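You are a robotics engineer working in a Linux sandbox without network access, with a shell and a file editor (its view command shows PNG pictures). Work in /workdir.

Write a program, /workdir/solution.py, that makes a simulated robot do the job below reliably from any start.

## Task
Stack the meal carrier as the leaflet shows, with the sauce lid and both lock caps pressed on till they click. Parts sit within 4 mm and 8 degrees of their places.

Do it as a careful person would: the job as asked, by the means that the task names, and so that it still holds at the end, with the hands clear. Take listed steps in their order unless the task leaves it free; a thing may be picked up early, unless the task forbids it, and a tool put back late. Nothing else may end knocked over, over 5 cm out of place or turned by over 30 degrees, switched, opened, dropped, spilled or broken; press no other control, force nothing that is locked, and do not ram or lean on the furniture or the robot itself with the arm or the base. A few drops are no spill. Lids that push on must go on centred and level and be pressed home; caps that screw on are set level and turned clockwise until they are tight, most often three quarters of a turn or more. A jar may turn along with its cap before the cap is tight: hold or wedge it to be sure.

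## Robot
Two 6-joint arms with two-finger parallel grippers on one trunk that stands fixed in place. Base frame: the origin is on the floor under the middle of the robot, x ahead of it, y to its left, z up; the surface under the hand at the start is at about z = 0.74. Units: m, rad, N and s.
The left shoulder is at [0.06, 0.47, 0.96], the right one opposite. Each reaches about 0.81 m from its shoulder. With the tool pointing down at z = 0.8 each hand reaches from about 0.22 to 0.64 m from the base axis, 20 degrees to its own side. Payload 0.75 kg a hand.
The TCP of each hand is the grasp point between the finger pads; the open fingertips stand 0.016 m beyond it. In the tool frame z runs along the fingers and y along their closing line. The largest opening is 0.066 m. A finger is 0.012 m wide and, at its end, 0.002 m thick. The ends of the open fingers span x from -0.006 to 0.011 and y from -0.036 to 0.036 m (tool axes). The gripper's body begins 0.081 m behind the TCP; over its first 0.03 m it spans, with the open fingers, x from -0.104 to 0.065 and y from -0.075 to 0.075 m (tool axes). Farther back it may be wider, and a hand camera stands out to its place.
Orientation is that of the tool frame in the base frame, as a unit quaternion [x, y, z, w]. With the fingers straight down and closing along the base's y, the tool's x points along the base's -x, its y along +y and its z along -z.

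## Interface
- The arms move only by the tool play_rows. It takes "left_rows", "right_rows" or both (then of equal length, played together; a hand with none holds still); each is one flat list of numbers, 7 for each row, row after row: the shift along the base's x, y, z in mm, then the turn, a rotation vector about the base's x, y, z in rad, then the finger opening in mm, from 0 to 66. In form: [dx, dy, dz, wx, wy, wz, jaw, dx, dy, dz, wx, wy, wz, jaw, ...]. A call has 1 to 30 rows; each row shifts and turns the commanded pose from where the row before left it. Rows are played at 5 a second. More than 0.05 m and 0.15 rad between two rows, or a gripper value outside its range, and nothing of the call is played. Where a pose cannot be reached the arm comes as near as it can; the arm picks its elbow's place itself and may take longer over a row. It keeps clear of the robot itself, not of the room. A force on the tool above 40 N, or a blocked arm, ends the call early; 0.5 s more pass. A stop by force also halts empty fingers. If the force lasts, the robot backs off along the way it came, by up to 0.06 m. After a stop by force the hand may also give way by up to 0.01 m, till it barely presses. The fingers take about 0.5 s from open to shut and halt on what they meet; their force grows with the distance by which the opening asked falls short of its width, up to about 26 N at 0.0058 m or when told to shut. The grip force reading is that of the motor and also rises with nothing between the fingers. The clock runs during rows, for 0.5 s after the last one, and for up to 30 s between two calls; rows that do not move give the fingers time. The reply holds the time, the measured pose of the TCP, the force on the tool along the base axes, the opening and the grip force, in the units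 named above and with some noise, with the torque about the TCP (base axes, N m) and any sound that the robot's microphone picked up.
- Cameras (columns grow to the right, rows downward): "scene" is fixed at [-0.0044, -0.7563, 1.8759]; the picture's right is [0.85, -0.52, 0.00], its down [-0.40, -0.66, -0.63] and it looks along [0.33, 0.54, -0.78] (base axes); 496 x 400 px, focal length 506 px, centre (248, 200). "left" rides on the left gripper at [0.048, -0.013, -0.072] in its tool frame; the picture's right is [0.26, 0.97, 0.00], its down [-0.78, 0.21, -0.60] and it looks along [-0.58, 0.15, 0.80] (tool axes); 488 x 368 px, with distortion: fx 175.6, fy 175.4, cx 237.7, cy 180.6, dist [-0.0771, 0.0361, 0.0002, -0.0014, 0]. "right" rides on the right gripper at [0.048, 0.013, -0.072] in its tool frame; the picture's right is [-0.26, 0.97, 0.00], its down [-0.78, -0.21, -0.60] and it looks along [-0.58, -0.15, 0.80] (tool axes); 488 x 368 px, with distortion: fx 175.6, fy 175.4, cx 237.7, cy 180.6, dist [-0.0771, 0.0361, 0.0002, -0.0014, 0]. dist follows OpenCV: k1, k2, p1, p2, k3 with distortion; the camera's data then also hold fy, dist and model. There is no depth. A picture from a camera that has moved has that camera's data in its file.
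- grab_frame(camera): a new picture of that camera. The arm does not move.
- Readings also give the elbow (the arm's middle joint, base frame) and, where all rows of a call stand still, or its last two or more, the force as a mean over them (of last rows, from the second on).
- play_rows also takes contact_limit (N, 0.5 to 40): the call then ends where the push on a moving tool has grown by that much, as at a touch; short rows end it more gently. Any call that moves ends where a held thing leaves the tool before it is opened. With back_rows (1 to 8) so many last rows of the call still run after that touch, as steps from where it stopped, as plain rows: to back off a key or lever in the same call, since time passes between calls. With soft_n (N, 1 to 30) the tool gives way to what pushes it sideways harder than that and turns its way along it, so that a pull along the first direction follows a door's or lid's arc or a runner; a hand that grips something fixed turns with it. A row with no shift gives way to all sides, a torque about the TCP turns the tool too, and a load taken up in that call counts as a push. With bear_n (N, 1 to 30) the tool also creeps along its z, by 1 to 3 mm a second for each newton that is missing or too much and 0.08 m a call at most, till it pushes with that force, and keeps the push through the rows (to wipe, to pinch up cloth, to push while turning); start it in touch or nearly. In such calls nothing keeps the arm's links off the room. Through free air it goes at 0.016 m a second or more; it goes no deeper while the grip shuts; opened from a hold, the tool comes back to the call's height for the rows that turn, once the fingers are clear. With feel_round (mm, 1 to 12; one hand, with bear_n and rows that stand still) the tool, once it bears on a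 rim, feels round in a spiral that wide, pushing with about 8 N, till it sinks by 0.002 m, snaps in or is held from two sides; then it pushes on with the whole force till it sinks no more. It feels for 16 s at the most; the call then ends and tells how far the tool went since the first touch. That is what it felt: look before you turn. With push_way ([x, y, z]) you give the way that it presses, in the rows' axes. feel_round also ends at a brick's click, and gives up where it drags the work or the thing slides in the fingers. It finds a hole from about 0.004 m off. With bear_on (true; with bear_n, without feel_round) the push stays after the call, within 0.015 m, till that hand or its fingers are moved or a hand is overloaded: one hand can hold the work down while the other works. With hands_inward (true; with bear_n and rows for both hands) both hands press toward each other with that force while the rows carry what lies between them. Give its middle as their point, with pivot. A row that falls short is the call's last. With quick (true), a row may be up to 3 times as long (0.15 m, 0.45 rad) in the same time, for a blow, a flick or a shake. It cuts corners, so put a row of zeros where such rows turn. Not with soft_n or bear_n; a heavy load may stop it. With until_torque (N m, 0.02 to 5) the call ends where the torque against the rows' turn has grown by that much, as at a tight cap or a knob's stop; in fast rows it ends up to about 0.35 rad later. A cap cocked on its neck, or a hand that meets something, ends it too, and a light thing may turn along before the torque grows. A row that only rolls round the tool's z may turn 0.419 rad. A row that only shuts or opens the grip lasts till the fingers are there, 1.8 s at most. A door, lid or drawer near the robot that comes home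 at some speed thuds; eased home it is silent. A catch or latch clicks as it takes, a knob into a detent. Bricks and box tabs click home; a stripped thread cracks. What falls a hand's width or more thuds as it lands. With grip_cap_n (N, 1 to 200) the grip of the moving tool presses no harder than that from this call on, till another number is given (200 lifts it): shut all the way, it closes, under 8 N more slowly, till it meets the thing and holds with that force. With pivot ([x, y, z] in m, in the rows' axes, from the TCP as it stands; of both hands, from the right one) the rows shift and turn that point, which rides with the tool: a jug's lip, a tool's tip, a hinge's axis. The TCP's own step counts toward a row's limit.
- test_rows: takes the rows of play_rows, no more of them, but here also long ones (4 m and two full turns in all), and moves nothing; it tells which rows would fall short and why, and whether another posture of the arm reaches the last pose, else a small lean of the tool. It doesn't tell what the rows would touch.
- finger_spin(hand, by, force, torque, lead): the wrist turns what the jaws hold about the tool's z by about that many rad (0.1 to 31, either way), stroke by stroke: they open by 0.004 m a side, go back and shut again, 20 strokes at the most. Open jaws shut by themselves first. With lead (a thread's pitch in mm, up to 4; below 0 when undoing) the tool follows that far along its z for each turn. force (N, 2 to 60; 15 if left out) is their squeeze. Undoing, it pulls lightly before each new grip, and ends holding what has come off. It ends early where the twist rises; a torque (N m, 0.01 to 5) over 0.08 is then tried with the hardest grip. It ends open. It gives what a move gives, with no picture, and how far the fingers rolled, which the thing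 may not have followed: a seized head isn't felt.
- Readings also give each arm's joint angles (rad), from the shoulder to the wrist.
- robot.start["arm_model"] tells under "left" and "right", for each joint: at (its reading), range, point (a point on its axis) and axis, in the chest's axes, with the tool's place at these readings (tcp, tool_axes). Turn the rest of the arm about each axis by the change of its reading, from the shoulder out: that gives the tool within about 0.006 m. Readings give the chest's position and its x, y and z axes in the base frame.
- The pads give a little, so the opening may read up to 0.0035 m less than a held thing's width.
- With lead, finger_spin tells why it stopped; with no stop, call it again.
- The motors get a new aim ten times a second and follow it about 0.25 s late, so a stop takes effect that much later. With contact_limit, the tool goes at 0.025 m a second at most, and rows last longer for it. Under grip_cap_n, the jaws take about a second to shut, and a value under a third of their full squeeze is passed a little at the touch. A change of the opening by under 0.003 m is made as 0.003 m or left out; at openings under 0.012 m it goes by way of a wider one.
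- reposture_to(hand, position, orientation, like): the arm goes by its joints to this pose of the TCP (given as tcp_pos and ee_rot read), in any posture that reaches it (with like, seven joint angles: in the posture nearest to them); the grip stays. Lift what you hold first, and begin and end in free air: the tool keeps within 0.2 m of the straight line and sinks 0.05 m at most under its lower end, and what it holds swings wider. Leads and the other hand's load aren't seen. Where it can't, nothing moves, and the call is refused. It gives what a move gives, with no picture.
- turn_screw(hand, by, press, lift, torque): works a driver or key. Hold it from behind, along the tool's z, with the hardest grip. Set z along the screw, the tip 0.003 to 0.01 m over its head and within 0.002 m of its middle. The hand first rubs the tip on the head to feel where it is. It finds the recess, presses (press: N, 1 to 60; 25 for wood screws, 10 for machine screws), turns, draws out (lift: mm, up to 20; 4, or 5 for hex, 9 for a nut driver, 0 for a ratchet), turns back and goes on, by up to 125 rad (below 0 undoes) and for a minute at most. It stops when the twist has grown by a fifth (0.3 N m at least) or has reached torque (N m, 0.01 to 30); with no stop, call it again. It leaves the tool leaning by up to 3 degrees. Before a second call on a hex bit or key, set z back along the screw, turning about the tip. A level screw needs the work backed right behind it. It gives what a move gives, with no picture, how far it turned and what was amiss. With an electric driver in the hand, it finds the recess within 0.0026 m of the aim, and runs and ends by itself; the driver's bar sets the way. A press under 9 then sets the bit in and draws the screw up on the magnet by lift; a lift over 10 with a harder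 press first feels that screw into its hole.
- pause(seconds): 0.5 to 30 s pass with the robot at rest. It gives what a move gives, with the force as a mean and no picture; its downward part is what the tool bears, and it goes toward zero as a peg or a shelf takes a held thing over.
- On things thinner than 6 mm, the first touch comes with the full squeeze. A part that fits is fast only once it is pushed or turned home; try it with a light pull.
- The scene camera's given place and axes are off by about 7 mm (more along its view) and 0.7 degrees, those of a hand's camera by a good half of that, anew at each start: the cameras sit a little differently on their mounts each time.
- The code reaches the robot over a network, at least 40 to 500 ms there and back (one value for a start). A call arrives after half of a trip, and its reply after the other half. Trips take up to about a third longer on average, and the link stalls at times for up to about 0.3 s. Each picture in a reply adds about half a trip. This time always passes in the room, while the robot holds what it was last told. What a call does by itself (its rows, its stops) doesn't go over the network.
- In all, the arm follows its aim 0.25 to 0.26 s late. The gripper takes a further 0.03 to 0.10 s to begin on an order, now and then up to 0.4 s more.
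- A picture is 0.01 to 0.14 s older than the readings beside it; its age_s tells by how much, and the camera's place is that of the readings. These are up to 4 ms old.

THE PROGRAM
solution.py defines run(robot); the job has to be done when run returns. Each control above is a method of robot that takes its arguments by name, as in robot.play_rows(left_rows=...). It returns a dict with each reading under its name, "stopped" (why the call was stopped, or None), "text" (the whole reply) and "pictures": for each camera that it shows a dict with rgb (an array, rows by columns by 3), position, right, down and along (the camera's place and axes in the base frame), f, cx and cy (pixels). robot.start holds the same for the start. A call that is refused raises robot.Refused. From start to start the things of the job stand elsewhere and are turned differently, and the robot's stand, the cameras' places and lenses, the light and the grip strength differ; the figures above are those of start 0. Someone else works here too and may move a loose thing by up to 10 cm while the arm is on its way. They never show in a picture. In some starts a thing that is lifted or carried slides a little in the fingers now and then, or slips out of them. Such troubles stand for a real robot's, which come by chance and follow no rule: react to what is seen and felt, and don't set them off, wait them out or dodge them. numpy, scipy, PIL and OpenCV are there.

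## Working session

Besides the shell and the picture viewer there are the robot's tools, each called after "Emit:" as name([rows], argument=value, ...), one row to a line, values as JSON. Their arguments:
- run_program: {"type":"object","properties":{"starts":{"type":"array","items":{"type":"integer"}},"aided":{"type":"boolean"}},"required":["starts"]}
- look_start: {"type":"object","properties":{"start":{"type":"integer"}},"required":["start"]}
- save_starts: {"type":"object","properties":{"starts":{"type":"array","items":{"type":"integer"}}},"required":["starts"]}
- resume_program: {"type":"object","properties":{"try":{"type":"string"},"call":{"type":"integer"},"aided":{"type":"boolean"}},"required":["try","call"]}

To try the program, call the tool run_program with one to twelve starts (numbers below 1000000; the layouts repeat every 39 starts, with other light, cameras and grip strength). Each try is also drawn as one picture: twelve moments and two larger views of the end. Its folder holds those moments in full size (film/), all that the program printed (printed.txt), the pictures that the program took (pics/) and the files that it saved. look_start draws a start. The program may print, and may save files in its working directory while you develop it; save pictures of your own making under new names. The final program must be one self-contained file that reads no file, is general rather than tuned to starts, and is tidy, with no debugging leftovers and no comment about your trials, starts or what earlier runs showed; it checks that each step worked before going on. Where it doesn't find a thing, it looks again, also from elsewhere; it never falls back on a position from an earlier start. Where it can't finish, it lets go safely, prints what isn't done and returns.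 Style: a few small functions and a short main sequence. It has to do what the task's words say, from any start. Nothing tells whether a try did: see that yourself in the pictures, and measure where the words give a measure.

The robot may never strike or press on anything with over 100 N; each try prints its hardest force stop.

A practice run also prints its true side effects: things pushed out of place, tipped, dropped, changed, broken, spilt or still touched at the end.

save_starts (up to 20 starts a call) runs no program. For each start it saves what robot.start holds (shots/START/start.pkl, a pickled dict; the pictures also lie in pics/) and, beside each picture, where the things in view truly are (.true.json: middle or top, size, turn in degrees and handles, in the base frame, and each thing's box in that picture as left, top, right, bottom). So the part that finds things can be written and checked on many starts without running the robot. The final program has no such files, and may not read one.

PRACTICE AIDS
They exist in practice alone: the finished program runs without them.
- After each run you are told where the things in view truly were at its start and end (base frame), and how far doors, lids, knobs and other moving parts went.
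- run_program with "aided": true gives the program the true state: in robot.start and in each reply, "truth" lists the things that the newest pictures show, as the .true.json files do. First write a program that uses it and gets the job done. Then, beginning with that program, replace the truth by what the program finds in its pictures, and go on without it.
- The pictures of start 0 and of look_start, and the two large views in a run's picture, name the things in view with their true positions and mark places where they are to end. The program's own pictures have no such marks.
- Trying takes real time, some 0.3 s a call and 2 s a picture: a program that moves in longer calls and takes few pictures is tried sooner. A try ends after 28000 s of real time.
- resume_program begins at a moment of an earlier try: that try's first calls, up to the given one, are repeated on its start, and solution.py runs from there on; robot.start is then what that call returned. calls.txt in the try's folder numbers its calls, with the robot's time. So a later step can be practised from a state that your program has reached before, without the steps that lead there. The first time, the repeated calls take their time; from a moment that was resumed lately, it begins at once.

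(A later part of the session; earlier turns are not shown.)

```bash
cd /workdir; wc -l src/*; cat build.sh; nproc; free -m
```

```text
  157 src/1_geometry.py
  158 src/2_shapes.py
  289 src/3_vision.py
  188 src/4_arm.py
  212 src/5_world.py
  166 src/6_planner.py
  261 src/7_job.py
  242 src/8_task.py
 1673 total
#!/bin/sh
cd /workdir
if [ "$1" = final ]; then cat src/[0-9]_*.py > solution.py; else cat src/[0-9]_*.py dev/tail.py > solution.py; fi
python -c "import solution"
2
               total        used        free      shared  buff/cache   available
Mem:            3984         322        3562          13         322        3662
Swap:              0           0           0
```

```bash
cd /workdir; cat src/1_geometry* src/2_shapes*
```

```text
"""Stack the meal carrier as its leaflet shows.

The parts are found by laying their known outlines over the pictures of the two hand cameras.
One Kalman filter holds the places of the parts together with the arms' own errors, so every
picture also calibrates the arm that took it. Poses are 4 x 4 matrices, in metres.
"""
import contextlib
import functools
from collections import namedtuple

import cv2
import numpy as np
from scipy.linalg import block_diag
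from scipy.sparse.csgraph import dijkstra
from scipy.spatial import ConvexHull, cKDTree
from scipy.spatial.transform import Rotation

MM = 0.001
DEG = np.pi / 180
TABLE = 0.74
DICE = np.random.default_rng(0)


# ---------------------------------------------------------------- poses

def pose(position=(0, 0, 0), turn=(0, 0, 0)):
    """Poses from positions and rotation vectors; both may be arrays."""
    position, turn = np.broadcast_arrays(np.asarray(position, float), np.asarray(turn, float))
    T = np.zeros(turn.shape[:-1] + (4, 4))
    T[..., :3, :3] = Rotation.from_rotvec(turn.reshape(-1, 3).copy()).as_matrix().reshape(turn.shape + (3,))
    T[..., :3, 3], T[..., 3, 3] = position, 1
    return T


def about(axis, angle):
    """Turns about one axis (0, 1 or 2)."""
    i, j = (axis + 1) % 3, (axis + 2) % 3
    T = np.zeros(np.shape(angle) + (4, 4))
    T[..., axis, axis] = T[..., 3, 3] = 1
    T[..., i, i] = T[..., j, j] = np.cos(angle)
    T[..., j, i], T[..., i, j] = np.sin(angle), -np.sin(angle)
    return T


def shift(x=0.0, y=0.0, z=0.0):
    T = np.zeros(np.broadcast(x, y, z).shape + (4, 4)) + np.eye(4)
    T[..., 0, 3], T[..., 1, 3], T[..., 2, 3] = x, y, z
    return T


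def twist(step):
    """The pose for a small step: three angles, then three lengths."""
    return pose(step[..., 3:], step[..., :3])


def turn_of(T):
    return Rotation.from_matrix(T[..., :3, :3]).as_rotvec()


def yaw_of(T):
    return np.arctan2(T[..., 1, 0] - T[..., 0, 1], T[..., 0, 0] + T[..., 1, 1])


def tilt_of(T):
    return np.arccos(np.clip(T[..., 2, 2], -1, 1))


def carry(T, points):
    return points @ np.swapaxes(T[..., :3, :3], -1, -2) + T[..., None, :3, 3]


def adjoint(T):
    """Takes steps in the frame T to steps in the frame that T is given in."""
    R = T[:3, :3]
    return np.block([[R, 0 * R], [np.cross(T[:3, 3], R.T).T, R]])


def size(vectors):
    return np.sqrt((vectors * vectors).sum(-1))


def unit(vectors):
    return vectors / (size(vectors)[..., None] + 1e-12)


def spread(low, high, step):
    return np.linspace(low, high, int(abs(high - low) / step) + 2)


def rim(radius, z, step):
    angle = spread(0, 2 * np.pi, step / max(radius, step))[:-1]
    return np.c_[radius * np.cos(angle), radius * np.sin(angle), z + 0 * angle]


inv = np.linalg.inv


# ---------------------------------------------------------------- solids

class Tube:
    """A tube, or with no bore a cylinder, along the z axis of `at`. Lengths are in mm."""

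    def __init__(self, radius, bore, low, high, at=np.eye(4), step=4):
        self.radius, self.bore, self.low, self.high = np.array([radius, bore, low, high]) * MM
        self.back = inv(at)
        rings = [(r, z) for r in {radius, bore} - {0} for z in spread(low, high, step)]
        rings += [(r, z) for r in spread(bore, radius, step)[:-1] for z in (low, high)]
        self.skin = carry(at, np.vstack([rim(r, z, step) for r, z in rings]) * MM)

    def hides(self, points, eye, margin=0.4 * MM):
        """Which of the points this solid, shrunk by the margin, hides from the eye."""
        start = carry(self.back, points)
        ray = carry(self.back, eye[None]) - start + 1e-9
        flat = (ray[:, :2] ** 2).sum(1)
        middle = -(start[:, :2] * ray[:, :2]).sum(1) / flat
        miss = ((start[:, :2] + middle[:, None] * ray[:, :2]) ** 2).sum(1)
        outer, inner = (np.sqrt(np.maximum(r * r - miss, 0) / flat)
                        for r in (self.radius - margin, self.bore and self.bore + margin))
        low, high = ((z - start[:, 2]) / ray[:, 2] for z in (self.low + margin, self.high - margin))
        enter = np.maximum(np.minimum(low, high), np.maximum(middle - outer, 0))
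        leave = np.minimum(np.maximum(low, high), np.minimum(middle + outer, 1))
        return (enter < leave) & ((enter < middle - inner) | (leave > middle + inner))


class Block:
    """The convex solid round some corners, given in mm."""

    def __init__(self, corners, step=4):
        hull = ConvexHull(np.array(corners) * MM)
        self.planes = np.unique(hull.equations.round(9), axis=0)
        skin = []
        for a, b, c in hull.points[hull.simplices]:
            n = int(max(size(a - b), size(b - c), size(c - a)) / (step * MM)) + 1
            i, j = np.tril_indices(n + 1)
            skin.append(a + np.outer(i / n, b - a) + np.outer(j / n, c - b))
        skin = np.vstack(skin)
        self.skin = skin[np.unique((skin / (step * MM)).round(), axis=0, return_index=True)[1]]

    def hides(self, points, eye, margin=0.4 * MM):
        height = points @ self.planes[:, :3].T + self.planes[:, 3] + margin
        climb = (eye - points) @ self.planes[:, :3].T + 1e-12
        cross = -height / climb
        return np.where(climb < 0, cross, 0).max(1).clip(0) < np.where(climb > 0, cross, 1).min(1).clip(None, 1)


class Moved:
    """A solid at another pose."""

    def __init__(self, solid, T):
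        self.solid, self.back, self.skin = solid, inv(T), carry(T, solid.skin)

    def hides(self, points, eye):
        return self.solid.hides(carry(self.back, points), carry(self.back, eye[None])[0])


def corners(xs, ys, zs):
    return [(x, y, z) for x in xs for y in ys for z in zs]


# ---------------------------------------------------------------- the parts' shapes

class Shape:
    """Solids, edges to look for and spots of known colour, in mm from the middle of the foot."""

    def __init__(self, turns=0):
        self.turns = turns    # in how many turns about z it looks the same; 0 if it is round
        self.yaws = (0, 2 * np.pi / max(turns, 1))
        self.solids, self.edges, self.spots = [], np.zeros((0, 9)), np.zeros((0, 4))
        self.skin = np.zeros((0, 3))

    def solid(self, *solids):
        self.solids += solids
        self.skin = np.vstack([self.skin] + [solid.skin for solid in solids])
        return self

    def near(self, points, eye):
        """Whether any line from these points to the eye comes near the shape."""
        low, high = self.skin[::7].min(0), self.skin[::7].max(0)
        off = size(np.cross((low + high) / 2 - eye, unit(points - eye)))
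        return (off < size(high - low) / 2 + 0.005).any()

    def edge(self, points, tangents, step, weight, radius=0):
        """Rows of point, tangent, spacing, weight and, on a cylinder's axis, the way to its outline."""
        rows = np.c_[points * MM, tangents, np.tile([step * MM, weight, radius * MM], (len(points), 1))]
        self.edges = np.vstack([self.edges, rows])
        return self

    def circle(self, radius, z, weight=1.0, x=0):
        step = np.sqrt(radius) * 0.7
        points = rim(radius, z, step)
        return self.edge(points + [x, 0, 0], np.cross([0, 0, 1], points) / radius, step, weight)

    def line(self, *path, weight=1.0, radius=0):
        for a, b in zip(np.array(path, float), np.array(path[1:], float)):
            n = int(np.sqrt(size(b - a)) * 1.5)
            points = a + np.outer(np.arange(0.5, n) / n, b - a)
            for side in {radius, -radius}:
                self.edge(points, np.tile(unit(b - a), (n, 1)), size(b - a) / n, weight, side)
        return self

    def tube(self, radius, bore, low, high, x=0, weight=1.0):
        self.solid(Tube(radius, bore, low, high, shift(x * MM)))
        return self.line((x, 0, low), (x, 0, high), weight=weight, radius=radius) if weight else self

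    def include(self, other, T):
        """Add another shape at the pose T; the first colour that comes is kept."""
        edges = np.c_[carry(T, other.edges[:, :3]), other.edges[:, 3:6] @ T[:3, :3].T, other.edges[:, 6:]]
        self.edges = np.vstack([self.edges, edges])
        if not len(self.spots):
            self.spots = np.c_[carry(T, other.spots[:, :3]), other.spots[:, 3]]
        self.solid(*(Moved(solid, T) for solid in other.solids))

    def paint(self, colour, points):
        rows = np.c_[np.array(points) * MM, np.full(len(points), list(COLOURS).index(colour))]
        self.spots = np.vstack([self.spots, rows])
        return self


def pot_shape(colour=None):
    pot = Shape(2 if colour else 0).tube(57.4, 55.2, 0, 54.8).tube(55.2, 0, 0, 3, weight=0)
    pot.circle(57.4, 54.8).circle(55.2, 54.8).circle(57.4, 0).circle(55.2, 3, 0.3)
    if colour:
        pot.paint(colour, np.vstack([rim(57.6, 15, 20), rim(57.6, 30, 20)]))
        for x in (-71, 71):
            pot.tube(12.5, 5, 38.5, 50.4, x).circle(12.5, 50.4, x=x).circle(7, 50.4, x=x).circle(12.5, 38.5, x=x)
    if colour == "blue":
        pot.solid(*(Block(corners((-5, 5), (47.5 * s, 55 * s), (3, 44))) for s in (-1, 1)))
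    if colour == "yellow":
        pot.tube(25.4, 22, 3, 9.4, weight=0).circle(25.4, 9.4, 0.5)
    return pot


def lid_shape():
    lid = Shape().tube(58.6, 51.4, 14, 16, weight=0).tube(53, 50.5, 0, 14, weight=0).tube(51, 0, 0, 2, weight=0)
    lid.circle(58.6, 15.8).circle(51.4, 16).circle(49.4, 2, 0.5)
    return lid.tube(8.6, 0, 2, 15.6).circle(8.4, 15.5).circle(8.6, 2).paint("black", rim(5, 15.6, 5))


def frame_shape():
    frame = Shape(2).tube(61, 0, 0, 5, weight=0).solid(Block(corners((-83, 83), (-12, 12), (0, 5))))
    frame.circle(61, 4.8).circle(61, 0, 0.5)
    for s in (-1, 1):
        frame.tube(3.9, 0, 5, 197, 71 * s, 0).circle(3, 198, x=71 * s)
        frame.line(*[(71 * s, 0, z) for z in (5, 110, 160, 197)], radius=3.9)
        frame.line((60 * s, 12, 4.8), (83.3 * s, 12, 4.8), (83.3 * s, -12, 4.8), (60 * s, -12, 4.8))
    return frame


def handle_shape():
    handle = Shape(2).solid(Block(corners((-62, 62), (-11.2, 11.2), (0, 7))),
                            Tube(8.8, 0, -37, 37, shift(z=0.0352) @ about(1, 90 * DEG)))
    handle.line((-35, 0, 35.2), (35, 0, 35.2), radius=8.8).paint("wood", corners(range(-30, 31, 6), [0], [44]))
    for s in (-1, 1):
        handle.solid(Block(corners((35 * s, 38 * s), (-8, 8), (7, 40))))
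        handle.tube(12, 5, 0, 8, 71 * s, 0).circle(12, 8, x=71 * s).circle(6.6, 8, x=71 * s).circle(12, 0, x=71 * s)
        handle.line((-62, 11.3 * s, 7), (62, 11.3 * s, 7)).line((-62, 11.2 * s, 0), (62, 11.2 * s, 0))
    return handle


def puck_shape(radius, height, colour):
    puck = Shape().tube(radius, 0, 0, height).circle(radius, height).circle(radius, 0)
    return puck.paint(colour, np.vstack([rim(radius * 0.3, height, 5), rim(radius * 0.65, height, 5)]))


def cap_shape():
    cap = Shape().tube(9.7, 0, 0, 19).tube(7.6, 0, 19, 21, weight=0)
    cap.circle(9.7, 19, 0.7).circle(7.6, 21, 0.5).circle(9.7, 0).circle(4.4, 0, 2)
    return cap.paint("black", np.vstack([rim(4, 21, 6), rim(9.8, 10, 8)]))


def divider_shape():
    divider = Shape(2).solid(Block(corners((-53.5, 53.5), (-1.6, 1.6), (0, 34))))
    for y in (-1.6, 1.6):
        divider.line((-53.5, y, 0), (-53.5, y, 34), (53.5, y, 34), (53.5, y, 0), (-53.5, y, 0))
    return divider


def board_shape():
    board = Shape(1).solid(Block(corners((-75, 75), (-80, 80), (0, 9))))
    board.solid(*(Block(corners((x - 7, x + 7), (y - 3, y + 3), (9, 23))) for x in (-40, 40) for y in (45, 55)))
    for z, weight in ((0, 0.5), (9, 1)):
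        board.line((-75, -80, z), (75, -80, z), (75, 80, z), (-75, 80, z), (-75, -80, z), weight=weight)
    return board


def leaflet_shape():
    face = [(-210, -96, 2), (210, -96, 2), (210, 53, 265), (-210, 53, 265)]
    leaflet = Shape(1).solid(Block(face + corners((-210, 210), (-92,), (0,)) + corners((-210, 210), (57,), (263,)), 8))
    leaflet.solid(Block(corners((-210, 210), (-90, 96), (0,)) + corners((-210, 210), (54,), (250,)), 10))
    leaflet.yaws = (-120 * DEG, -60 * DEG)    # it faces the robot
    marks = [(x, -97 + 149 * t, 2 + 263 * t) for x in range(-190, 191, 38) for t in (0.05, 0.95)]
    return leaflet.line(*face, face[0]).paint("white", marks)


# Mean and spread of brightness, red and blue, as logarithms against the table's colour.
COLOURS = {"black": ((-0.9, 0, 0.1), (0.42, 0.1, 0.11)),
           "blue": ((-0.4, -0.3, 0.48), (0.6, 0.17, 0.2)),
           "yellow": ((-0.1, 0.1, -0.8), (0.5, 0.15, 0.3)),
           "red": ((-0.5, 0.65, 0), (0.6, 0.25, 0.15)),
           "green": ((-0.2, -0.58, -0.3), (0.5, 0.17, 0.15)),
           "wood": ((-0.25, 0.24, -0.13), (0.35, 0.09, 0.1)),
           "white": ((0.42, -0.09, 0.16), (0.22, 0.07, 0.08))}

FINGER = [corners((0, 8), (0, 2), (16,)) + corners((19,), (3, 23), (-38,)) + corners((-25, 19), (5, 25), (-56,)),
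          corners((19, 27), (4, 25), (-43, -54)) + corners((19,), (4, 25), (-37, -58)),
          corners((-19, 19), (5, 25), (-56, -76))]
GRIPPER = [corners((-17, 17), (-75, 75), (-75, -98)), corners((-104, 0), (-21, 21), (-81, -130)),
           corners((20, 66), (-35, 35), (-62, -110)), corners((-33, 33), (-36, 36), (-98, -215))]


@functools.cache
def hand_shape(opening, whole=True):
    """A gripper in its tool frame, or just its fingers, at an opening in whole mm."""
    fingers = [Block((np.array(hull) + [0, opening / 2, 0]) * [1, side, 1], 5) for hull in FINGER for side in (-1, 1)]
    return Shape().solid(*fingers, *(Block(hull, 8) for hull in GRIPPER if whole))
```

```bash
cd /workdir; cat src/3_vision*
```

```text
# ---------------------------------------------------------------- what is known of the places

class Belief:
    """The joint covariance of all that is estimated; each body owns a slot in it."""

    def __init__(self):
        self.cov, self.bodies = np.zeros((0, 0)), []

    def enrol(self, body, sigma):
        self.bodies.append(body)
        self.cov = block_diag(self.cov, np.diag(np.square(sigma)))
        return slice(len(self.cov) - len(sigma), len(self.cov))

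    def dismiss(self, body):
        """Forget the body that was enrolled last."""
        self.bodies.remove(body)
        self.cov = self.cov[:body.slot.start, :body.slot.start]

    def fade(self, slot, keep, cov):
        """Keep only a share of what ties this slot to the others, and add fresh doubt."""
        self.cov[slot] *= keep
        self.cov[:, slot] *= keep
        self.cov[slot, slot] += cov

    def learn(self, jacobian, prior, step, posterior):
        """Take in that some quantity was measured to lie `step` from where it was expected."""
        gain = self.cov @ jacobian.T @ inv(prior)
        self.cov -= gain @ (prior - posterior) @ gain.T
        self.cov = (self.cov + self.cov.T) / 2
        for body in self.bodies:
            body.correct(gain[body.slot] @ step)


def doubt(tilt, yaw, side, height):
    """Standard deviations of a pose, from degrees and mm."""
    return np.array([tilt * DEG, tilt * DEG, yaw * DEG, side * MM, side * MM, height * MM])


class Body:
    """Something rigid whose pose is estimated relative to its parent (None: the table)."""

    def __init__(self, belief, local, sigma, parent=None):
        self.belief, self.local, self.parent = belief, local, parent
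        self.slot = belief.enrol(self, sigma)

    def pose(self):
        return self.parent.pose() @ self.local if self.parent else self.local

    def jacobian(self):
        J = self.parent.jacobian() if self.parent else np.zeros((6, len(self.belief.cov)))
        J[:, self.slot] = adjoint(self.pose())
        return J

    def correct(self, step):
        self.local = self.local @ twist(step)

    def reset(self, T, sigma, parent=None, frame=np.eye(4)):
        """Start afresh at the pose T, with doubts that hold in a frame of the body."""
        self.parent, self.local = parent, inv(parent.pose()) @ T if parent else T
        self.loosen(sigma, frame, keep=0)

    def loosen(self, sigma, frame=np.eye(4), keep=1):
        root = adjoint(frame) * sigma
        self.belief.fade(self.slot, keep, root @ root.T)


# ---------------------------------------------------------------- pictures

def blur(image, sigma):
    return cv2.GaussianBlur(image, (0, 0), sigma)


def sample(image, pixels):
    flat = pixels.reshape(-1, pixels.shape[-2], 2).astype(np.float32)
    values = cv2.remap(image, flat, None, cv2.INTER_LINEAR, borderMode=cv2.BORDER_CONSTANT)
    return values.reshape(pixels.shape[:-1] + image.shape[2:])


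def edge_field(image):
    """For each pixel, how clear an edge it is and which way it faces (as a doubled angle)."""
    dx, dy = (cv2.Sobel(image, -1, *order, scale=1 / 8) for order in ((1, 0), (0, 1)))
    xx, xy, yy = (cv2.transform(a * b, np.ones((1, 3))) for a, b in ((dx, dx), (dx, dy), (dy, dy)))
    return np.dstack([xx - yy, 2 * xy]) / (blur(xx + yy, 1.5) + 2)[..., None]


def doubled(normals):
    x, y = normals[..., 0], normals[..., 1]
    return np.stack([x * x - y * y, 2 * x * y], -1)


Match = namedtuple("Match", "step cov quality weight tint")


class View:
    """One picture of a hand camera, and the means to hold shapes against it."""

    def __init__(self, arm, picture, screens=()):
        self.arm, self.q, self.opening, self.screens = arm, arm.q, round(arm.width / MM), list(screens)
        self.focal = np.array([picture["f"], picture["fy"]])
        self.centre = np.array([picture["cx"], picture["cy"]]) - 0.5
        self.lens = np.array(picture["dist"])
        self.rgb = picture["rgb"]
        self.image = blur(100 * np.sqrt(self.rgb / np.float32(255) + 0.02), 0.5)
        self.place()

    def place(self):
        """Work out where the camera was, what its fingers leave free, and the colours."""
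        self.pose = self.arm.camera_at(self.q)
        self.free = self.free_pixels()
        field = edge_field(self.image) * self.free[..., None]
        self.fields = {sigma: blur(field, sigma) * sigma / 2 for sigma in (1.5, 3)}
        table = self.pixels(carry(inv(self.pose), TABLE_POINTS))
        logs = np.log(self.rgb / np.float32(255) + 0.04)
        seen = sample(self.free, table) > 0.99
        logs = logs - np.median(sample(logs, table)[seen] if seen.sum() > 20 else logs[self.free > 0], axis=0)
        tones = cv2.transform(logs, np.array([[0.3, 0.5, 0.2], [1, -1, 0], [0, -1, 1]]))
        misfits = (((tones - np.float32(mean)) / np.float32(width)) ** 2 for mean, width in COLOURS.values())
        self.colours = [np.uint8(255 * self.free * np.exp(-0.5 * cv2.transform(m, np.ones((1, 3))))) for m in misfits]

    def free_pixels(self):
        rows, columns = self.rgb.shape[:2]
        grid = np.stack(np.meshgrid(np.arange(1.5, columns, 4), np.arange(1.5, rows, 4)), -1)
        rays = cv2.undistortPoints((grid.reshape(-1, 1, 2) - self.centre) / self.focal, np.eye(3), self.lens)
        mount = self.arm.camera.local
        ends = carry(mount, np.c_[rays[:, 0], np.ones(len(rays))])
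        hidden = sum(solid.hides(ends, mount[:3, 3], -1.2 * MM) for solid in hand_shape(self.opening, False).solids)
        free = cv2.resize((hidden == 0).astype(np.float32).reshape(grid.shape[:2]), (columns, rows), interpolation=0)
        return cv2.erode(free, np.ones((5, 5)), borderValue=0)

    def pixels(self, points):
        """Project points given in the camera's frame; those behind it land outside the picture."""
        depth = np.maximum(points[..., 2], 1e-3)
        x, y = points[..., 0] / depth, points[..., 1] / depth
        square = np.minimum(x * x + y * y, 5)
        k1, k2, p1, p2 = self.lens[:4]
        gain = 1 + square * (k1 + k2 * square) + 2 * (p1 * y + p2 * x).clip(-0.1, 0.1)
        return np.stack([x * gain + p2 * square, y * gain + p1 * square], -1) * self.focal + self.centre

    def trace(self, edges, T):
        """Edge points of a shape at the pose T in the camera: places, pixels, normals, weights."""
        points = carry(T, edges[:, :3])
        tangents = edges[:, 3:6] @ np.swapaxes(T[..., :3, :3], -1, -2)
        away = points - tangents * (points * tangents).sum(-1, keepdims=True)
        lean = (edges[:, 8] / size(away)).clip(-0.9, 0.9)[..., None]
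        points = points + lean * (np.sqrt(1 - lean ** 2) * np.cross(tangents, away) - lean * away)
        pixels = self.pixels(points)
        along = self.pixels(points + tangents * 1e-4) - pixels
        weights = edges[:, 7] * np.minimum(size(along) * 1e4 * edges[:, 6] / 3, 1)
        return points, pixels, unit(along[..., ::-1] * [1, -1]), weights

    def score(self, edges, spots, T, sigma):
        """How well the picture bears out edges and colours at each of the poses T."""
        _, pixels, normals, weights = self.trace(edges, T)
        total = ((sample(self.fields[sigma], pixels) * doubled(normals)).sum(-1) * weights).sum(-1)
        return total + self.colour_match(spots, T).sum(-1) * SPOT_WEIGHT

    def colour_match(self, spots, T):
        if not len(spots):
            return np.zeros(T.shape[:-2] + (0,))
        return sample(self.colours[int(spots[0, 3])], self.pixels(carry(T, spots[:, :3]))) / 255

    def nearest_edges(self, pixels, normals, reach):
        """For each pixel, how far along its normal the best edge lies, and how clear it is (0 to 1)."""
        steps = np.arange(-reach - 1, reach + 1.01, 0.5)
        across = pixels[:, None] + steps[:, None] * normals[:, None]
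        along = normals[:, None, ::-1] * [1, -1]
        profiles = [sample(self.image, across + k * along) for k in (-1, 0, 1)]
        mean = sum(profiles) / 3
        slope = size(mean[:, 2:] - mean[:, :-2]) - 0.5 * size(profiles[2] - profiles[0])[:, 1:-1]
        before, here, after = slope[:, :-2], slope[:, 1:-1], slope[:, 2:]
        offsets = steps[2:-2] + 0.25 * (before - after) / np.minimum(before - 2 * here + after, -1e-6)
        clear = np.where((here >= before) & (here > after) & (here > 0), here ** 2 / (here ** 2 + 6), 0)
        best = np.arange(len(pixels)), (clear * np.exp(-(steps[2:-2] / reach) ** 2)).argmax(1)
        return offsets[best].clip(-reach, reach), clear[best]

    def align(self, edges, T, prior, step):
        """Pull the shape onto the picture's edges: the step from T, its covariance, each point's support."""
        for reach in (4, 2.5, 1.5, 1.5):
            here = T @ twist(step)
            points, pixels, normals, weights = self.trace(edges, here)
            slack = np.hypot(1, self.focal[0] * SHAPE_ERROR / points[:, 2])
            moved = self.trace(edges, here @ twist(np.eye(6) * 1e-5))[1]
            J = ((moved - pixels) * normals).sum(-1).T * 1e5
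            offsets, clear = self.nearest_edges(pixels, normals, reach)
            change = np.zeros(6)
            for _ in range(3):
                support = clear / (1 + ((offsets - J @ change) / (0.3 + 0.35 * reach) / slack) ** 2) ** 2
                weighted = J.T * weights * support / (EDGE_VARIANCE * slack ** 2)
                posterior = inv(weighted @ J + inv(prior))
                change = posterior @ (weighted @ offsets - np.linalg.solve(prior, step))
            step = step + change
        return step, posterior, support * weights, weights

    def fit(self, edges, spots, T, prior):
        """The likeliest step from T within the prior, its covariance, and the share of edges borne out."""
        few = edges[::len(edges) // 100 + 1]
        steps = DICE.normal(size=(1500, 6))
        steps[0] = 0
        odds = (steps ** 2).sum(1)
        steps = steps @ np.linalg.cholesky(prior).T
        shifts = self.pixels(carry(T @ twist(steps[:40]), few[:, :3]))
        wander = np.median(size(shifts - shifts[0]))
        count = int(np.clip(12 * wander ** 2, 1, len(steps)))
        scores = self.score(few, spots, T @ twist(steps[:count]), 3 if wander > 4 else 1.5)
        results = []
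        for i in np.argsort(0.2 * odds[:count] - scores)[:int(np.clip(wander * 1.5, 1, 10))]:
            step, posterior, support, weights = self.align(edges, T, prior, steps[i])
            colour = self.colour_match(spots, T @ twist(step))
            merit = support.sum() + SPOT_WEIGHT * colour.sum() - 0.5 * step @ np.linalg.solve(prior, step)
            tint = min(1, (colour.sum() + 1) / (0.3 * len(colour) + 1))
            results.append((merit, step, posterior, support.sum() / weights.sum(), weights.sum(), tint))
        return Match(*max(results, key=lambda result: result[0])[1:])

    def covers(self, T):
        """Whether the place T lies in or near the picture."""
        return (abs(self.pixels((inv(self.pose) @ T)[:3, 3]) - self.centre) < self.centre + 60).all()

    def visible(self, shape, T, screens):
        """The edges and spots of a shape at T (in the world) that none of the screens (shape, pose) hides."""
        relative = inv(self.pose) @ T
        points = np.vstack([self.trace(shape.edges, relative)[0], carry(relative, shape.spots[:, :3])])
        shown = sample(self.free, self.pixels(points)) > 0.99
        for screen, S in screens if shown.any() else ():
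            back = inv(S) @ self.pose
            local = carry(back, points)
            if screen.near(local[shown], back[:3, 3]):
                for solid in screen.solids:
                    shown &= ~solid.hides(local, back[:3, 3])
        return shape.edges[shown[:len(shape.edges)]], shape.spots[shown[len(shape.edges):]]


SPOT_WEIGHT = 1.0
EDGE_VARIANCE = 0.7
SHAPE_ERROR = 0.5 * MM
TABLE_POINTS = np.array(corners(spread(0.22, 0.7, 0.02), spread(-0.55, 0.5, 0.02), [TABLE]))


class Chart:
    """Maps, seen from straight above, of the edges and colours that some views show at a given height."""
    CELL = 2.5 * MM

    def __init__(self, views, low=(0.17, -0.85), high=(0.95, 0.65)):
        self.views, self.levels = views, {}
        self.grid = np.dstack(np.meshgrid(*(np.arange(a, b, self.CELL) for a, b in zip(low, high)), [0.0]))

    def level(self, z, colour):
        """The map of a colour at the height z or, with no colour, the two maps of the edges."""
        z = round(z / 0.005) * 0.005
        if (z, colour) not in self.levels:
            total, count = 0, 0.25
            for view in self.views:
                points = carry(inv(view.pose), self.grid + [0, 0, z]).astype(np.float32)
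                pixels = view.pixels(points).astype(np.float32)
                weight = cv2.erode(sample(view.free, pixels), None) * np.minimum(0.42 / size(points), 1) ** 4
                maps = (edge_field(sample(view.image, pixels)) if colour is None
                        else sample(view.colours[colour], pixels)[..., None] / np.float32(255))
                total, count = total + maps * weight[..., None], count + weight
            self.levels[z, colour] = [np.pad(blur(layer / count, 1.2), 100) for layer in np.moveaxis(total, 2, 0)]
        return self.levels[z, colour]

    def scores(self, shape, T):
        """How well the shape fits, posed as T but shifted to each second cell."""
        edges = shape.edges[(abs(shape.edges[:, 5]) < 0.1) & (shape.edges[:, 8] == 0)]
        edges = edges[::len(edges) // 120 + 1]
        facing = -doubled(edges[:, 3:6] @ T[:3, :3].T) * edges[:, 7:8] / len(edges)
        terms = [(p, None, layer, w[layer]) for p, w in zip(carry(T, edges[:, :3]), facing) for layer in (0, 1)]
        terms += [(p, int(colour), 0, 0.6 / len(shape.spots))
                  for p, colour in zip(carry(T, shape.spots[:, :3]), shape.spots[:, 3])]
        rows, columns = self.grid.shape[:2]
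        total = np.zeros(self.grid[::2, ::2].shape[:2], np.float32)
        for p, colour, layer, weight in terms:
            x, y = (p[:2] / self.CELL).round().astype(int) + 100
            total += np.float32(weight) * self.level(p[2], colour)[layer][y:y + rows:2, x:x + columns:2]
        return total

    def candidates(self, shape, allowed, count, height):
        """The best upright poses of a shape on allowed cells."""
        step = max(0.007 / size(shape.edges[:, :2]).max(), 3 * DEG)
        yaws = spread(*shape.yaws, step)[:-1] if shape.turns else [0]
        scores = np.array([self.scores(shape, shift(z=height) @ about(2, yaw)) for yaw in yaws])
        cells = self.grid[::2, ::2]
        best = scores.max(0) * allowed(cells)
        for _ in range(count):
            i, j = np.unravel_index(best.argmax(), best.shape)
            if best[i, j] > 0.08:
                yield shift(*cells[i, j, :2], height) @ about(2, yaws[scores[:, i, j].argmax()])
            best[size(cells - cells[i, j]) < 0.025] = 0
```

```bash
cd /workdir; cat src/4_arm* src/5_world*
```

```text
# ---------------------------------------------------------------- the arms

UPPER, FOREARM, HAND, CRANK = 0.30584, 0.3, 0.2, 0.1958
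ARM_DOUBT = np.r_[np.array([1, 0.6, 0.6, 3, 2.5, 3]) * DEG, np.full(3, 5 * MM)]
WOBBLE = np.array([0.12, 0.12, 0.12, 0.25, 0.25, 0.25]) * DEG


class Linkage:
    """An arm's kinematics, with estimated errors of its joints and of its shoulder's place."""

    def __init__(self, belief, side):
        self.belief, self.side, self.sign = belief, side, -1 if side == "left" else 1
        self.shoulder = np.array([0.06, -0.47 * self.sign, 0.96])
        self.error = np.zeros(15)    # lasting joint errors, shoulder, passing joint errors
        self.slot = belief.enrol(self, np.r_[ARM_DOUBT, WOBBLE])
        self.q = self.settled = np.zeros(6)
        mount = pose((0.0484, 0.0128 * self.sign, -0.0722)) @ about(2, (90 + 14.9 * self.sign) * DEG) @ about(0, -36.66 * DEG)
        self.camera = Body(belief, mount, doubt(0.4, 0.4, 3.5, 3.5), self)

    def links(self, q, true=True):
        """The frames of the six joints and of the tool, as they truly are or as the robot reads them."""
        q = (q + true * (self.error[:6] + self.error[9:])) * [self.sign, 1, 1, self.sign, 1, self.sign]
        waist = shift(*self.shoulder + true * self.error[6:9]) @ about(2, q[..., 0])
        upper = waist @ about(1, q[..., 1])
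        fore = upper @ shift(0.0595, 0, 0.3) @ about(1, q[..., 2])
        wrist = fore @ shift(z=FOREARM) @ about(2, q[..., 3])
        bend = wrist @ about(1, q[..., 4])
        roll = bend @ about(2, q[..., 5])
        return waist, upper, fore, wrist, bend, roll, roll @ shift(z=HAND)

    def pose(self):
        return self.links(self.q)[-1]

    def camera_at(self, q):
        return self.links(q)[-1] @ self.camera.local

    def joints(self, T):
        """The readings at which the tool truly has the poses T; not a number where out of reach."""
        w = T[..., :3, 3] - HAND * T[..., :3, 2] - self.shoulder - self.error[6:9]
        cos = (size(w) ** 2 - UPPER ** 2 - FOREARM ** 2) / (2 * UPPER * FOREARM)
        bend = np.arccos(np.where(cos < 1.03, cos.clip(-1, 0.99), np.nan))
        waist = np.arctan2(w[..., 1], w[..., 0])
        lean = np.arctan2(size(w[..., :2]), w[..., 2]) - np.arctan2(FOREARM * np.sin(bend), UPPER + FOREARM * np.cos(bend))
        M = about(1, -lean - bend) @ about(2, -waist) @ T
        q = np.stack([waist, lean - CRANK, bend + CRANK, np.arctan2(M[..., 1, 2], M[..., 0, 2]), tilt_of(M),
                      np.arctan2(M[..., 2, 1], -M[..., 2, 0])], -1)
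        return q * [self.sign, 1, 1, self.sign, 1, self.sign] - self.error[:6] - self.error[9:]

    def axes(self):
        """The step of the world that a unit turn of each joint stands for."""
        frames = self.links(self.q)
        return np.array([adjoint(T)[:, axis] * (self.sign if axis == 2 else 1)
                         for T, axis in zip(frames, (2, 1, 1, 2, 1, 2))]).T

    def jacobian(self):
        J, axes = np.zeros((6, len(self.belief.cov))), self.axes()
        J[:, self.slot] = np.hstack([axes, np.eye(6)[:, 3:], axes])
        return J

    def correct(self, step):
        self.error = self.error + step

    def settle(self):
        """Forget the passing errors, the more the farther the arm has gone."""
        keep = np.exp(-size(self.q - self.settled) / 0.6)
        self.settled = self.q
        self.error[9:] *= keep
        self.belief.fade(slice(self.slot.start + 9, self.slot.stop), keep, np.diag(WOBBLE ** 2) * (1 - keep ** 2))

    def read(self, reply):
        """Take the joint readings, refined by the finer reading of the tool's position."""
        self.q = np.delete(reply[self.side + "_joint angles"], 2)
        self.width = reply[self.side + "_grip_width"]
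        tcp = self.links(self.q + np.vstack([np.zeros(6), np.eye(6) * 1e-5]), False)[-1][:, :3, 3]
        J = (tcp[1:] - tcp[0]).T * 1e5
        self.q = self.q + J.T @ np.linalg.solve(J @ J.T + 0.01 * np.eye(3), reply[self.side + "_tcp_pos"] - tcp[0])


STIFFNESS = np.array([43, 265, 227, 10.4, 37, 10.4])     # of the joints, in N m / rad
FRICTION = np.array([2, 14, 7, 1.5, 2, 1.5]) * 1e-3      # by how much a moving joint trails its aim
SAG = np.array([0, 22, 5, 0, 0, 0]) * 1e-3
LOWEST = np.array([-2.2, -1.2, CRANK + 0.2, -2.6, 0.19, -2.87])
HIGHEST = np.array([2.2, 1.205, 2.7, 2.6, 2.08, 2.87])


class Trouble(Exception):
    """A step did not work out. `lost` is a part that has to be found again, beside the one in work."""

    def __init__(self, reason, lost=None):
        super().__init__(reason)
        self.lost = lost


class Arm(Linkage):
    """Moves one arm, making up for the sag and the friction of its joints."""

    def __init__(self, robot, belief, side):
        super().__init__(belief, side)
        self.robot, self.jaw, self.held, self.heard = robot, 66, None, ""
        self.read(robot.start)
        self.sag, self.aim = SAG.copy(), self.q - SAG

    def strain(self, q):
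        """The cost of postures: it rises toward the joints' limits and is infinite beyond them."""
        room = np.minimum(q - LOWEST, HIGHEST - q)
        return np.where(room > 0, np.exp(-abs(room) / 0.17), np.inf).sum(-1) * 2

    def play(self, aims, rest=1, **options):
        """Send joint aims as rows. Tells whether all of them were played."""
        aims = [self.aim, *aims]
        T = self.links(np.array(aims + aims[-1:] * rest), False)[-1]
        rows = np.c_[np.diff(T[:, :3, 3], axis=0) / MM, turn_of(T[1:] @ inv(T[:-1])), np.full(len(T) - 1, self.jaw)]
        self.aim = aims[-1]
        for chunk in np.array_split(rows, (len(rows) + 29) // 30):
            try:
                reply = self.robot.play_rows(**{self.side + "_rows": chunk.ravel().tolist()}, **options)
            except self.robot.Refused:
                self.aim = self.q - self.sag
                raise Trouble("the robot refused the move") from None
            self.read(reply)
            self.heard += str(reply.get("heard", ""))
            if reply["stopped"] or "out of reach" in reply["text"]:
                self.sag, self.aim = SAG.copy(), self.q - SAG
                if self.held and "left the tool" in str(reply["stopped"]):
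                    T = self.held.pose()
                    self.held.reset(shift(z=TABLE - T[2, 3]) @ T, doubt(5, 5, 10, 10))
                    self.held = None
                    raise Trouble("it slipped out of the fingers")
                return False
        return True

    def follow(self, path, stride=0.045, touching=False, **options):
        """Go through these joint readings, at most `stride` metres a row."""
        aims, last, lead = [self.aim], self.q, self.aim - self.q + self.sag
        for q in path:
            moving = abs(q - last) > 0.0006
            lead = np.where(moving, np.sign(q - last) * FRICTION, lead)
            aim, last = np.where(moving | (len(path) > 1), q - self.sag + lead, aims[-1]), q
            T = self.links(np.linspace(aims[-1], aim, 21), False)[-1]
            rows = 20 * max(size(np.diff(T[:, :3, 3], axis=0)).max() / stride, size(turn_of(T[1:] @ inv(T[:-1]))).max() / 0.14)
            aims += list(np.linspace(aims[-1], aim, int(rows) + 2)[1:])
        played = self.play(aims[1:], **options)
        if played and not touching:
            self.sag += np.where(moving, 0.6 * (self.q - last), 0)
        return played

    def line(self, T, stride=0.015, **options):
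        """Take the tool straight to the pose T."""
        start = self.pose()
        shares = spread(0, 1, stride / (size(T[:3, 3] - start[:3, 3]) + 1e-9))[1:, None]
        poses = pose(turn=shares * turn_of(T @ inv(start))) @ start
        poses[:, :3, 3] = start[:3, 3] + shares * (T[:3, 3] - start[:3, 3])
        path = self.joints(poses)
        if not (abs(np.diff(np.vstack([self.q, path]), axis=0)) < 1).all():
            raise Trouble("out of reach")
        return self.follow(path, **options)

    def tool_jacobian(self):
        """How the tool turns and how its tip shifts with each joint."""
        return adjoint(shift(*-self.pose()[:3, 3])) @ self.axes()

    def home_in(self, T, tolerance):
        """Nudge the tool to the pose T, sparing the two joints that stick the most."""
        weights = 1 / np.array([0.008, 0.008, 0.006, 0.0003, 0.0003, 0.001])
        for _ in range(7):
            error = np.r_[turn_of(T @ inv(self.pose())), T[:3, 3] - self.pose()[:3, 3]]
            if size(error * [0.03, 0.03, 0.04, 1, 1, 0.4]) < tolerance:
                break
            J, choices = self.tool_jacobian() * weights[:, None], []
            for spared, cost in (([1, 2], 0), ([2], 4), ([1], 5), ([], 9)):
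                step = np.linalg.pinv(J * ~np.isin(range(6), spared), 1e-9) @ (error * weights)
                choices.append((cost + size(J @ step - error * weights) ** 2 + size(step / 0.1) ** 2, step))
            self.follow([self.q + min(choices, key=lambda choice: choice[0])[1].clip(-0.2, 0.2)])

    def press(self, T, force):
        """Go toward the pose T, and push down with this force on arriving there."""
        q = self.joints(T)
        if np.isnan(q).any():
            raise Trouble("out of reach")
        push = -force * self.tool_jacobian()[5] / STIFFNESS
        aim = q - self.sag + push + np.clip(push + q - self.q, -FRICTION, FRICTION)
        self.play(list(np.linspace(self.aim, aim, 6)[1:]), rest=2)

    def grip(self, jaw):
        self.jaw = jaw
        self.play([], rest=3)


# ---------------------------------------------------------------- the things on the table

Hold = namedtuple("Hold", "grips pads width opening leans")


def hold(places, tilts, width, opening, depth=4.5, leans=(0,)):
    """How to take a part. A place is where the pads meet it, `depth` mm from their tips, y being the closing line."""
    pads = shift(2.5 * MM, 0, (16 - depth) * MM)
    ways = about(2, np.array([[0], [np.pi]])) @ about(1, np.pi - np.array(tilts) * DEG) @ inv(pads)
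    grips = (places[:, None] @ ways.reshape(-1, 4, 4)).reshape(-1, 4, 4)
    return Hold(grips, pads, width * MM, opening, pads @ about(0, np.array(leans) * DEG) @ inv(pads))


SLIDE = np.array([1 * DEG, 4 * DEG, 1.5 * DEG, 2 * MM, 0.4 * MM, 2 * MM])     # of a part between the pads
SEEN = 0.3                                                                    # the least share of edges borne out


class Part(Body):
    def __init__(self, belief, name, shape, radius, hold):
        super().__init__(belief, np.eye(4), np.zeros(6))
        self.name, self.shape, self.radius, self.hold = name, shape, radius, hold
        self.known, self.quality = False, 0

    def doubt(self, tilt, yaw, side, height):
        return doubt(tilt, yaw * bool(self.shape.turns), side, height)

    def skin(self):
        return carry(self.pose(), self.shape.skin)

    def covers(self, points):
        """Which points lie over the part's outline."""
        local = carry(inv(self.pose()), points)[..., :2]
        if self.shape.turns == 1:
            return (abs(local) < abs(self.shape.skin[:, :2]).max(0)).all(-1)
        return size(local) < self.radius

    def upset(self):
        """The covariance of a mishap that may have shifted the part unseen."""
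        if isinstance(self.parent, Linkage):
            root = adjoint(inv(self.local) @ self.hold.pads) * SLIDE * [6, 3, 4, 2.5, 3, 2.5]
            return root @ root.T
        return np.diag(self.doubt(*(5, 3, 2.5, 3) if self.parent else (0.2, 8, 12, 0.2)) ** 2)

    def root(self):
        return self.parent.root() if self.parent else self

    def rides_on(self, other):
        return self is other or isinstance(self.parent, Part) and self.parent.rides_on(other)


class World:
    def __init__(self):
        self.belief = Belief()
        self.parts = []

    def add(self, name, shape, radius, hold=None):
        self.parts.append(Part(self.belief, name, shape, radius * MM, hold))
        return self.parts[-1]

    def others(self, without=None):
        """The parts that have been found, but for one and whatever it carries."""
        return [part for part in self.parts if part.known and not part.rides_on(without)]

    def screens(self, without=None):
        return [(part.shape, part.pose()) for part in self.others(without)]

    def assembly(self, part):
        """The shape of a part together with all that it carries."""
        shape = Shape(part.shape.turns)
        shape.yaws = part.shape.yaws
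        for other in [part] + [other for other in self.parts if other.rides_on(part) and other is not part]:
            shape.include(other.shape, inv(part.pose()) @ other.pose())
        return shape

    def observe(self, view, part, least, suspect):
        """Match one part in the view and, if it fits, learn from it. None if too little of it is in sight."""
        view.pose, T = view.arm.camera.pose(), part.pose()
        edges, spots = view.visible(part.shape, T, self.screens() + view.screens)
        relative = inv(view.pose) @ T
        if len(edges) < 12 or view.trace(edges, relative)[3].sum() < 10:
            return None
        H = adjoint(inv(T)) @ (part.jacobian() - view.arm.camera.jacobian())
        prior = H @ self.belief.cov @ H.T + np.diag(doubt(0.2, 0.2, 0.3, 0.3) ** 2)
        match = view.fit(edges, spots, relative, prior)
        if suspect:
            rival = view.fit(edges, spots, relative, prior + part.upset())
            if rival.quality * rival.tint ** 0.3 > max(0.36, match.quality * 1.3 + 2.5 / match.weight):
                match, prior = rival, prior + part.upset()
                self.belief.fade(part.slot, 1, part.upset())
        part.quality = max(part.quality, match.quality)
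        if match.quality > least:
            self.belief.learn(H, prior, match.step, match.cov)
        return match

    def update(self, view, parts, least=0.33, suspect=None):
        """Match parts in the view: first the one that may have been shifted, then the largest in the picture."""
        def rank(part):
            edges = view.visible(part.shape, part.pose(), [])[0]
            return part is suspect, view.trace(edges, inv(view.pose) @ part.pose())[3].sum()

        now, view.arm.q = view.arm.q, view.q
        view.arm.settle()
        view.pose = view.arm.camera.pose()
        matches = {part: self.observe(view, part, least, part is suspect) for part in sorted(parts, key=rank)[::-1]}
        view.pose, view.arm.q = view.arm.camera.pose(), now
        return matches

    def vacant(self, part, points):
        """Which of these places on the table no other part takes up."""
        taken = [other.covers(points) for other in self.others(part) if other.name != "board"]
        return ~np.any(taken + [points[..., 0] < (0.6 if part and part.name == "leaflet" else 0)], axis=0)

    def polish(self, shape, views, poses, sigma):
        """The best pose near the given ones, by random search over several views."""
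        edges = shape.edges[::len(shape.edges) // 100 + 1]
        for scale, fineness in ((1, 3), (0.6, 1.5), (0.3, 1.5)):
            poses = poses[np.arange(240) % len(poses)]
            steps = twist(DICE.normal(size=(240, 6)) * sigma * scale)
            places = shift(*poses[:, :3, 3].T)
            poses = places @ steps @ inv(places) @ poses
            scores = sum(view.score(edges, shape.spots, inv(view.pose) @ poses, fineness) for view in views)
            poses = poses[np.argsort(-scores)[:6]]
        return poses[0]

    def rate(self, shape, views, T, screens):
        """The share of the shape's outline that the views bear out at the pose T."""
        support, weight = 0, 12
        for view in views:
            edges, spots = view.visible(shape, T, screens + [(shape, T)] + view.screens)
            if len(edges) > 10:
                match = view.fit(edges, spots, inv(view.pose) @ T, np.diag(doubt(0.3, 0.5, 0.6, 0.6) ** 2))
                support, weight = support + match.quality * match.tint * match.weight, weight + match.weight
        return support / weight

    def rests(self, part, T):
        """The ways in which the part may rest near T: poses to start from, their spread and their odds."""
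        turn = 0.003 / size(part.shape.edges[:, :2]).max() / DEG
        round_about = about(2, spread(0, 2 * np.pi, 3 * DEG))
        upright = T @ round_about if part.name == "frame" else T[None]
        ring = T[:3, 3] + rim(part.radius + 0.012, 0, 0.01)
        boarded = sum(other.covers(ring).mean() for other in self.others(part) if other.name == "board")
        if boarded < 1:
            yield upright, part.doubt(0, turn, 2.5, 0), 1
        if boarded > 0.3:
            yield shift(z=0.009) @ upright, part.doubt(0, turn, 3.5, 0), 1
        if 0 < boarded < 1 and part.radius < 0.03 or T[2, 3] > TABLE:
            yield shift(z=0.005) @ upright, doubt(10, 0, 3, 2), 0.85
        if part.name == "lock cap":
            for height in [0] * int(boarded < 1) + [0.009] * int(boarded > 0.3):
                yield shift(z=0.0097 + height) @ T @ round_about @ LYING, doubt(0, 5, 3, 0), 0.95

    def guesses(self, part, shape, chart):
        """Where the part may be: on the table or, if it has been seen before, in a dish or still on the stack."""
        floors = [(functools.partial(self.vacant, part), 5, TABLE)]
        if part.known and part.radius < 0.03:
            floors += [(dish.covers, 1, dish.pose()[2, 3] + 0.0025) for dish in self.others(part) if dish.radius == DISH
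                       and not any(other.radius == DISH and other.pose()[2, 3] > dish.pose()[2, 3] + 0.01
                                   and dish.covers(other.pose()[None, :3, 3])[0] for other in self.others())]
        for floor in floors:
            for T in chart.candidates(shape, *floor):
                yield from self.rests(part, T)
        if part.parent:
            yield part.pose()[None], part.doubt(6, 3, 3, 3), 0.9

    def search(self, part, chart):
        """The rating of the part's best pose on the chart, and that pose."""
        results, shape, screens = [(0, None)], self.assembly(part), self.screens(part)
        for poses, sigma, odds in self.guesses(part, shape, chart):
            views = [view for view in chart.views if view.covers(poses[0])]
            if views:
                best = self.polish(shape, views, poses, sigma)
                for T in [best, best @ END_FOR_END] if part.name == "lock cap" else [best]:
                    results.append((odds * (0.85 if T[2, 2] < -0.5 else 1) * self.rate(shape, views, T, screens), T))
        return max(results, key=lambda result: result[0])

    def calibrate(self, views):
        """A first calibration of both arms, on whatever pots and lids each picture shows."""
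        start, parts, self.parts = self.belief.cov.copy(), self.parts, []
        for view in views:
            self.update(view, self.others(), 0.4)
            chart = Chart([view])
            for shape in (lid_shape(), pot_shape()):
                for T in chart.candidates(shape, lambda cells: self.vacant(None, cells), 4, TABLE):
                    if size(T[:3, 3] - view.pose[:3, 3]) < 0.55 and self.vacant(None, T[None, :3, 3])[0]:
                        mark = self.add("mark", shape, 100)
                        mark.reset(T, doubt(0.1, 0, 15, 0.2))
                        mark.known = True
                        match = self.update(view, [mark], 0.5)[mark]
                        mark.known = bool(match and match.quality > 0.5)
                        if not mark.known:
                            self.belief.dismiss(self.parts.pop())
        self.replay(views, start)
        while self.parts:
            self.belief.dismiss(self.parts.pop())
        self.parts = parts

    def replay(self, views, start):
        """Go through the views again, starting from the present estimates but with the first doubts."""
        self.belief.cov[:] = 0
        self.belief.cov[:len(start), :len(start)] = start
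        for part in self.others():
            part.loosen(part.doubt(0.1, 3, 5, 0.2) * (not part.parent))
        for view in views:
            view.place()
            self.update(view, self.others())


DISH = 60 * MM                                                 # the radius of pots and lids
LYING = about(1, 90 * DEG) @ shift(z=-0.0105)                  # a lock cap on its side, about its middle
END_FOR_END = shift(z=0.021) @ about(0, np.pi)
```

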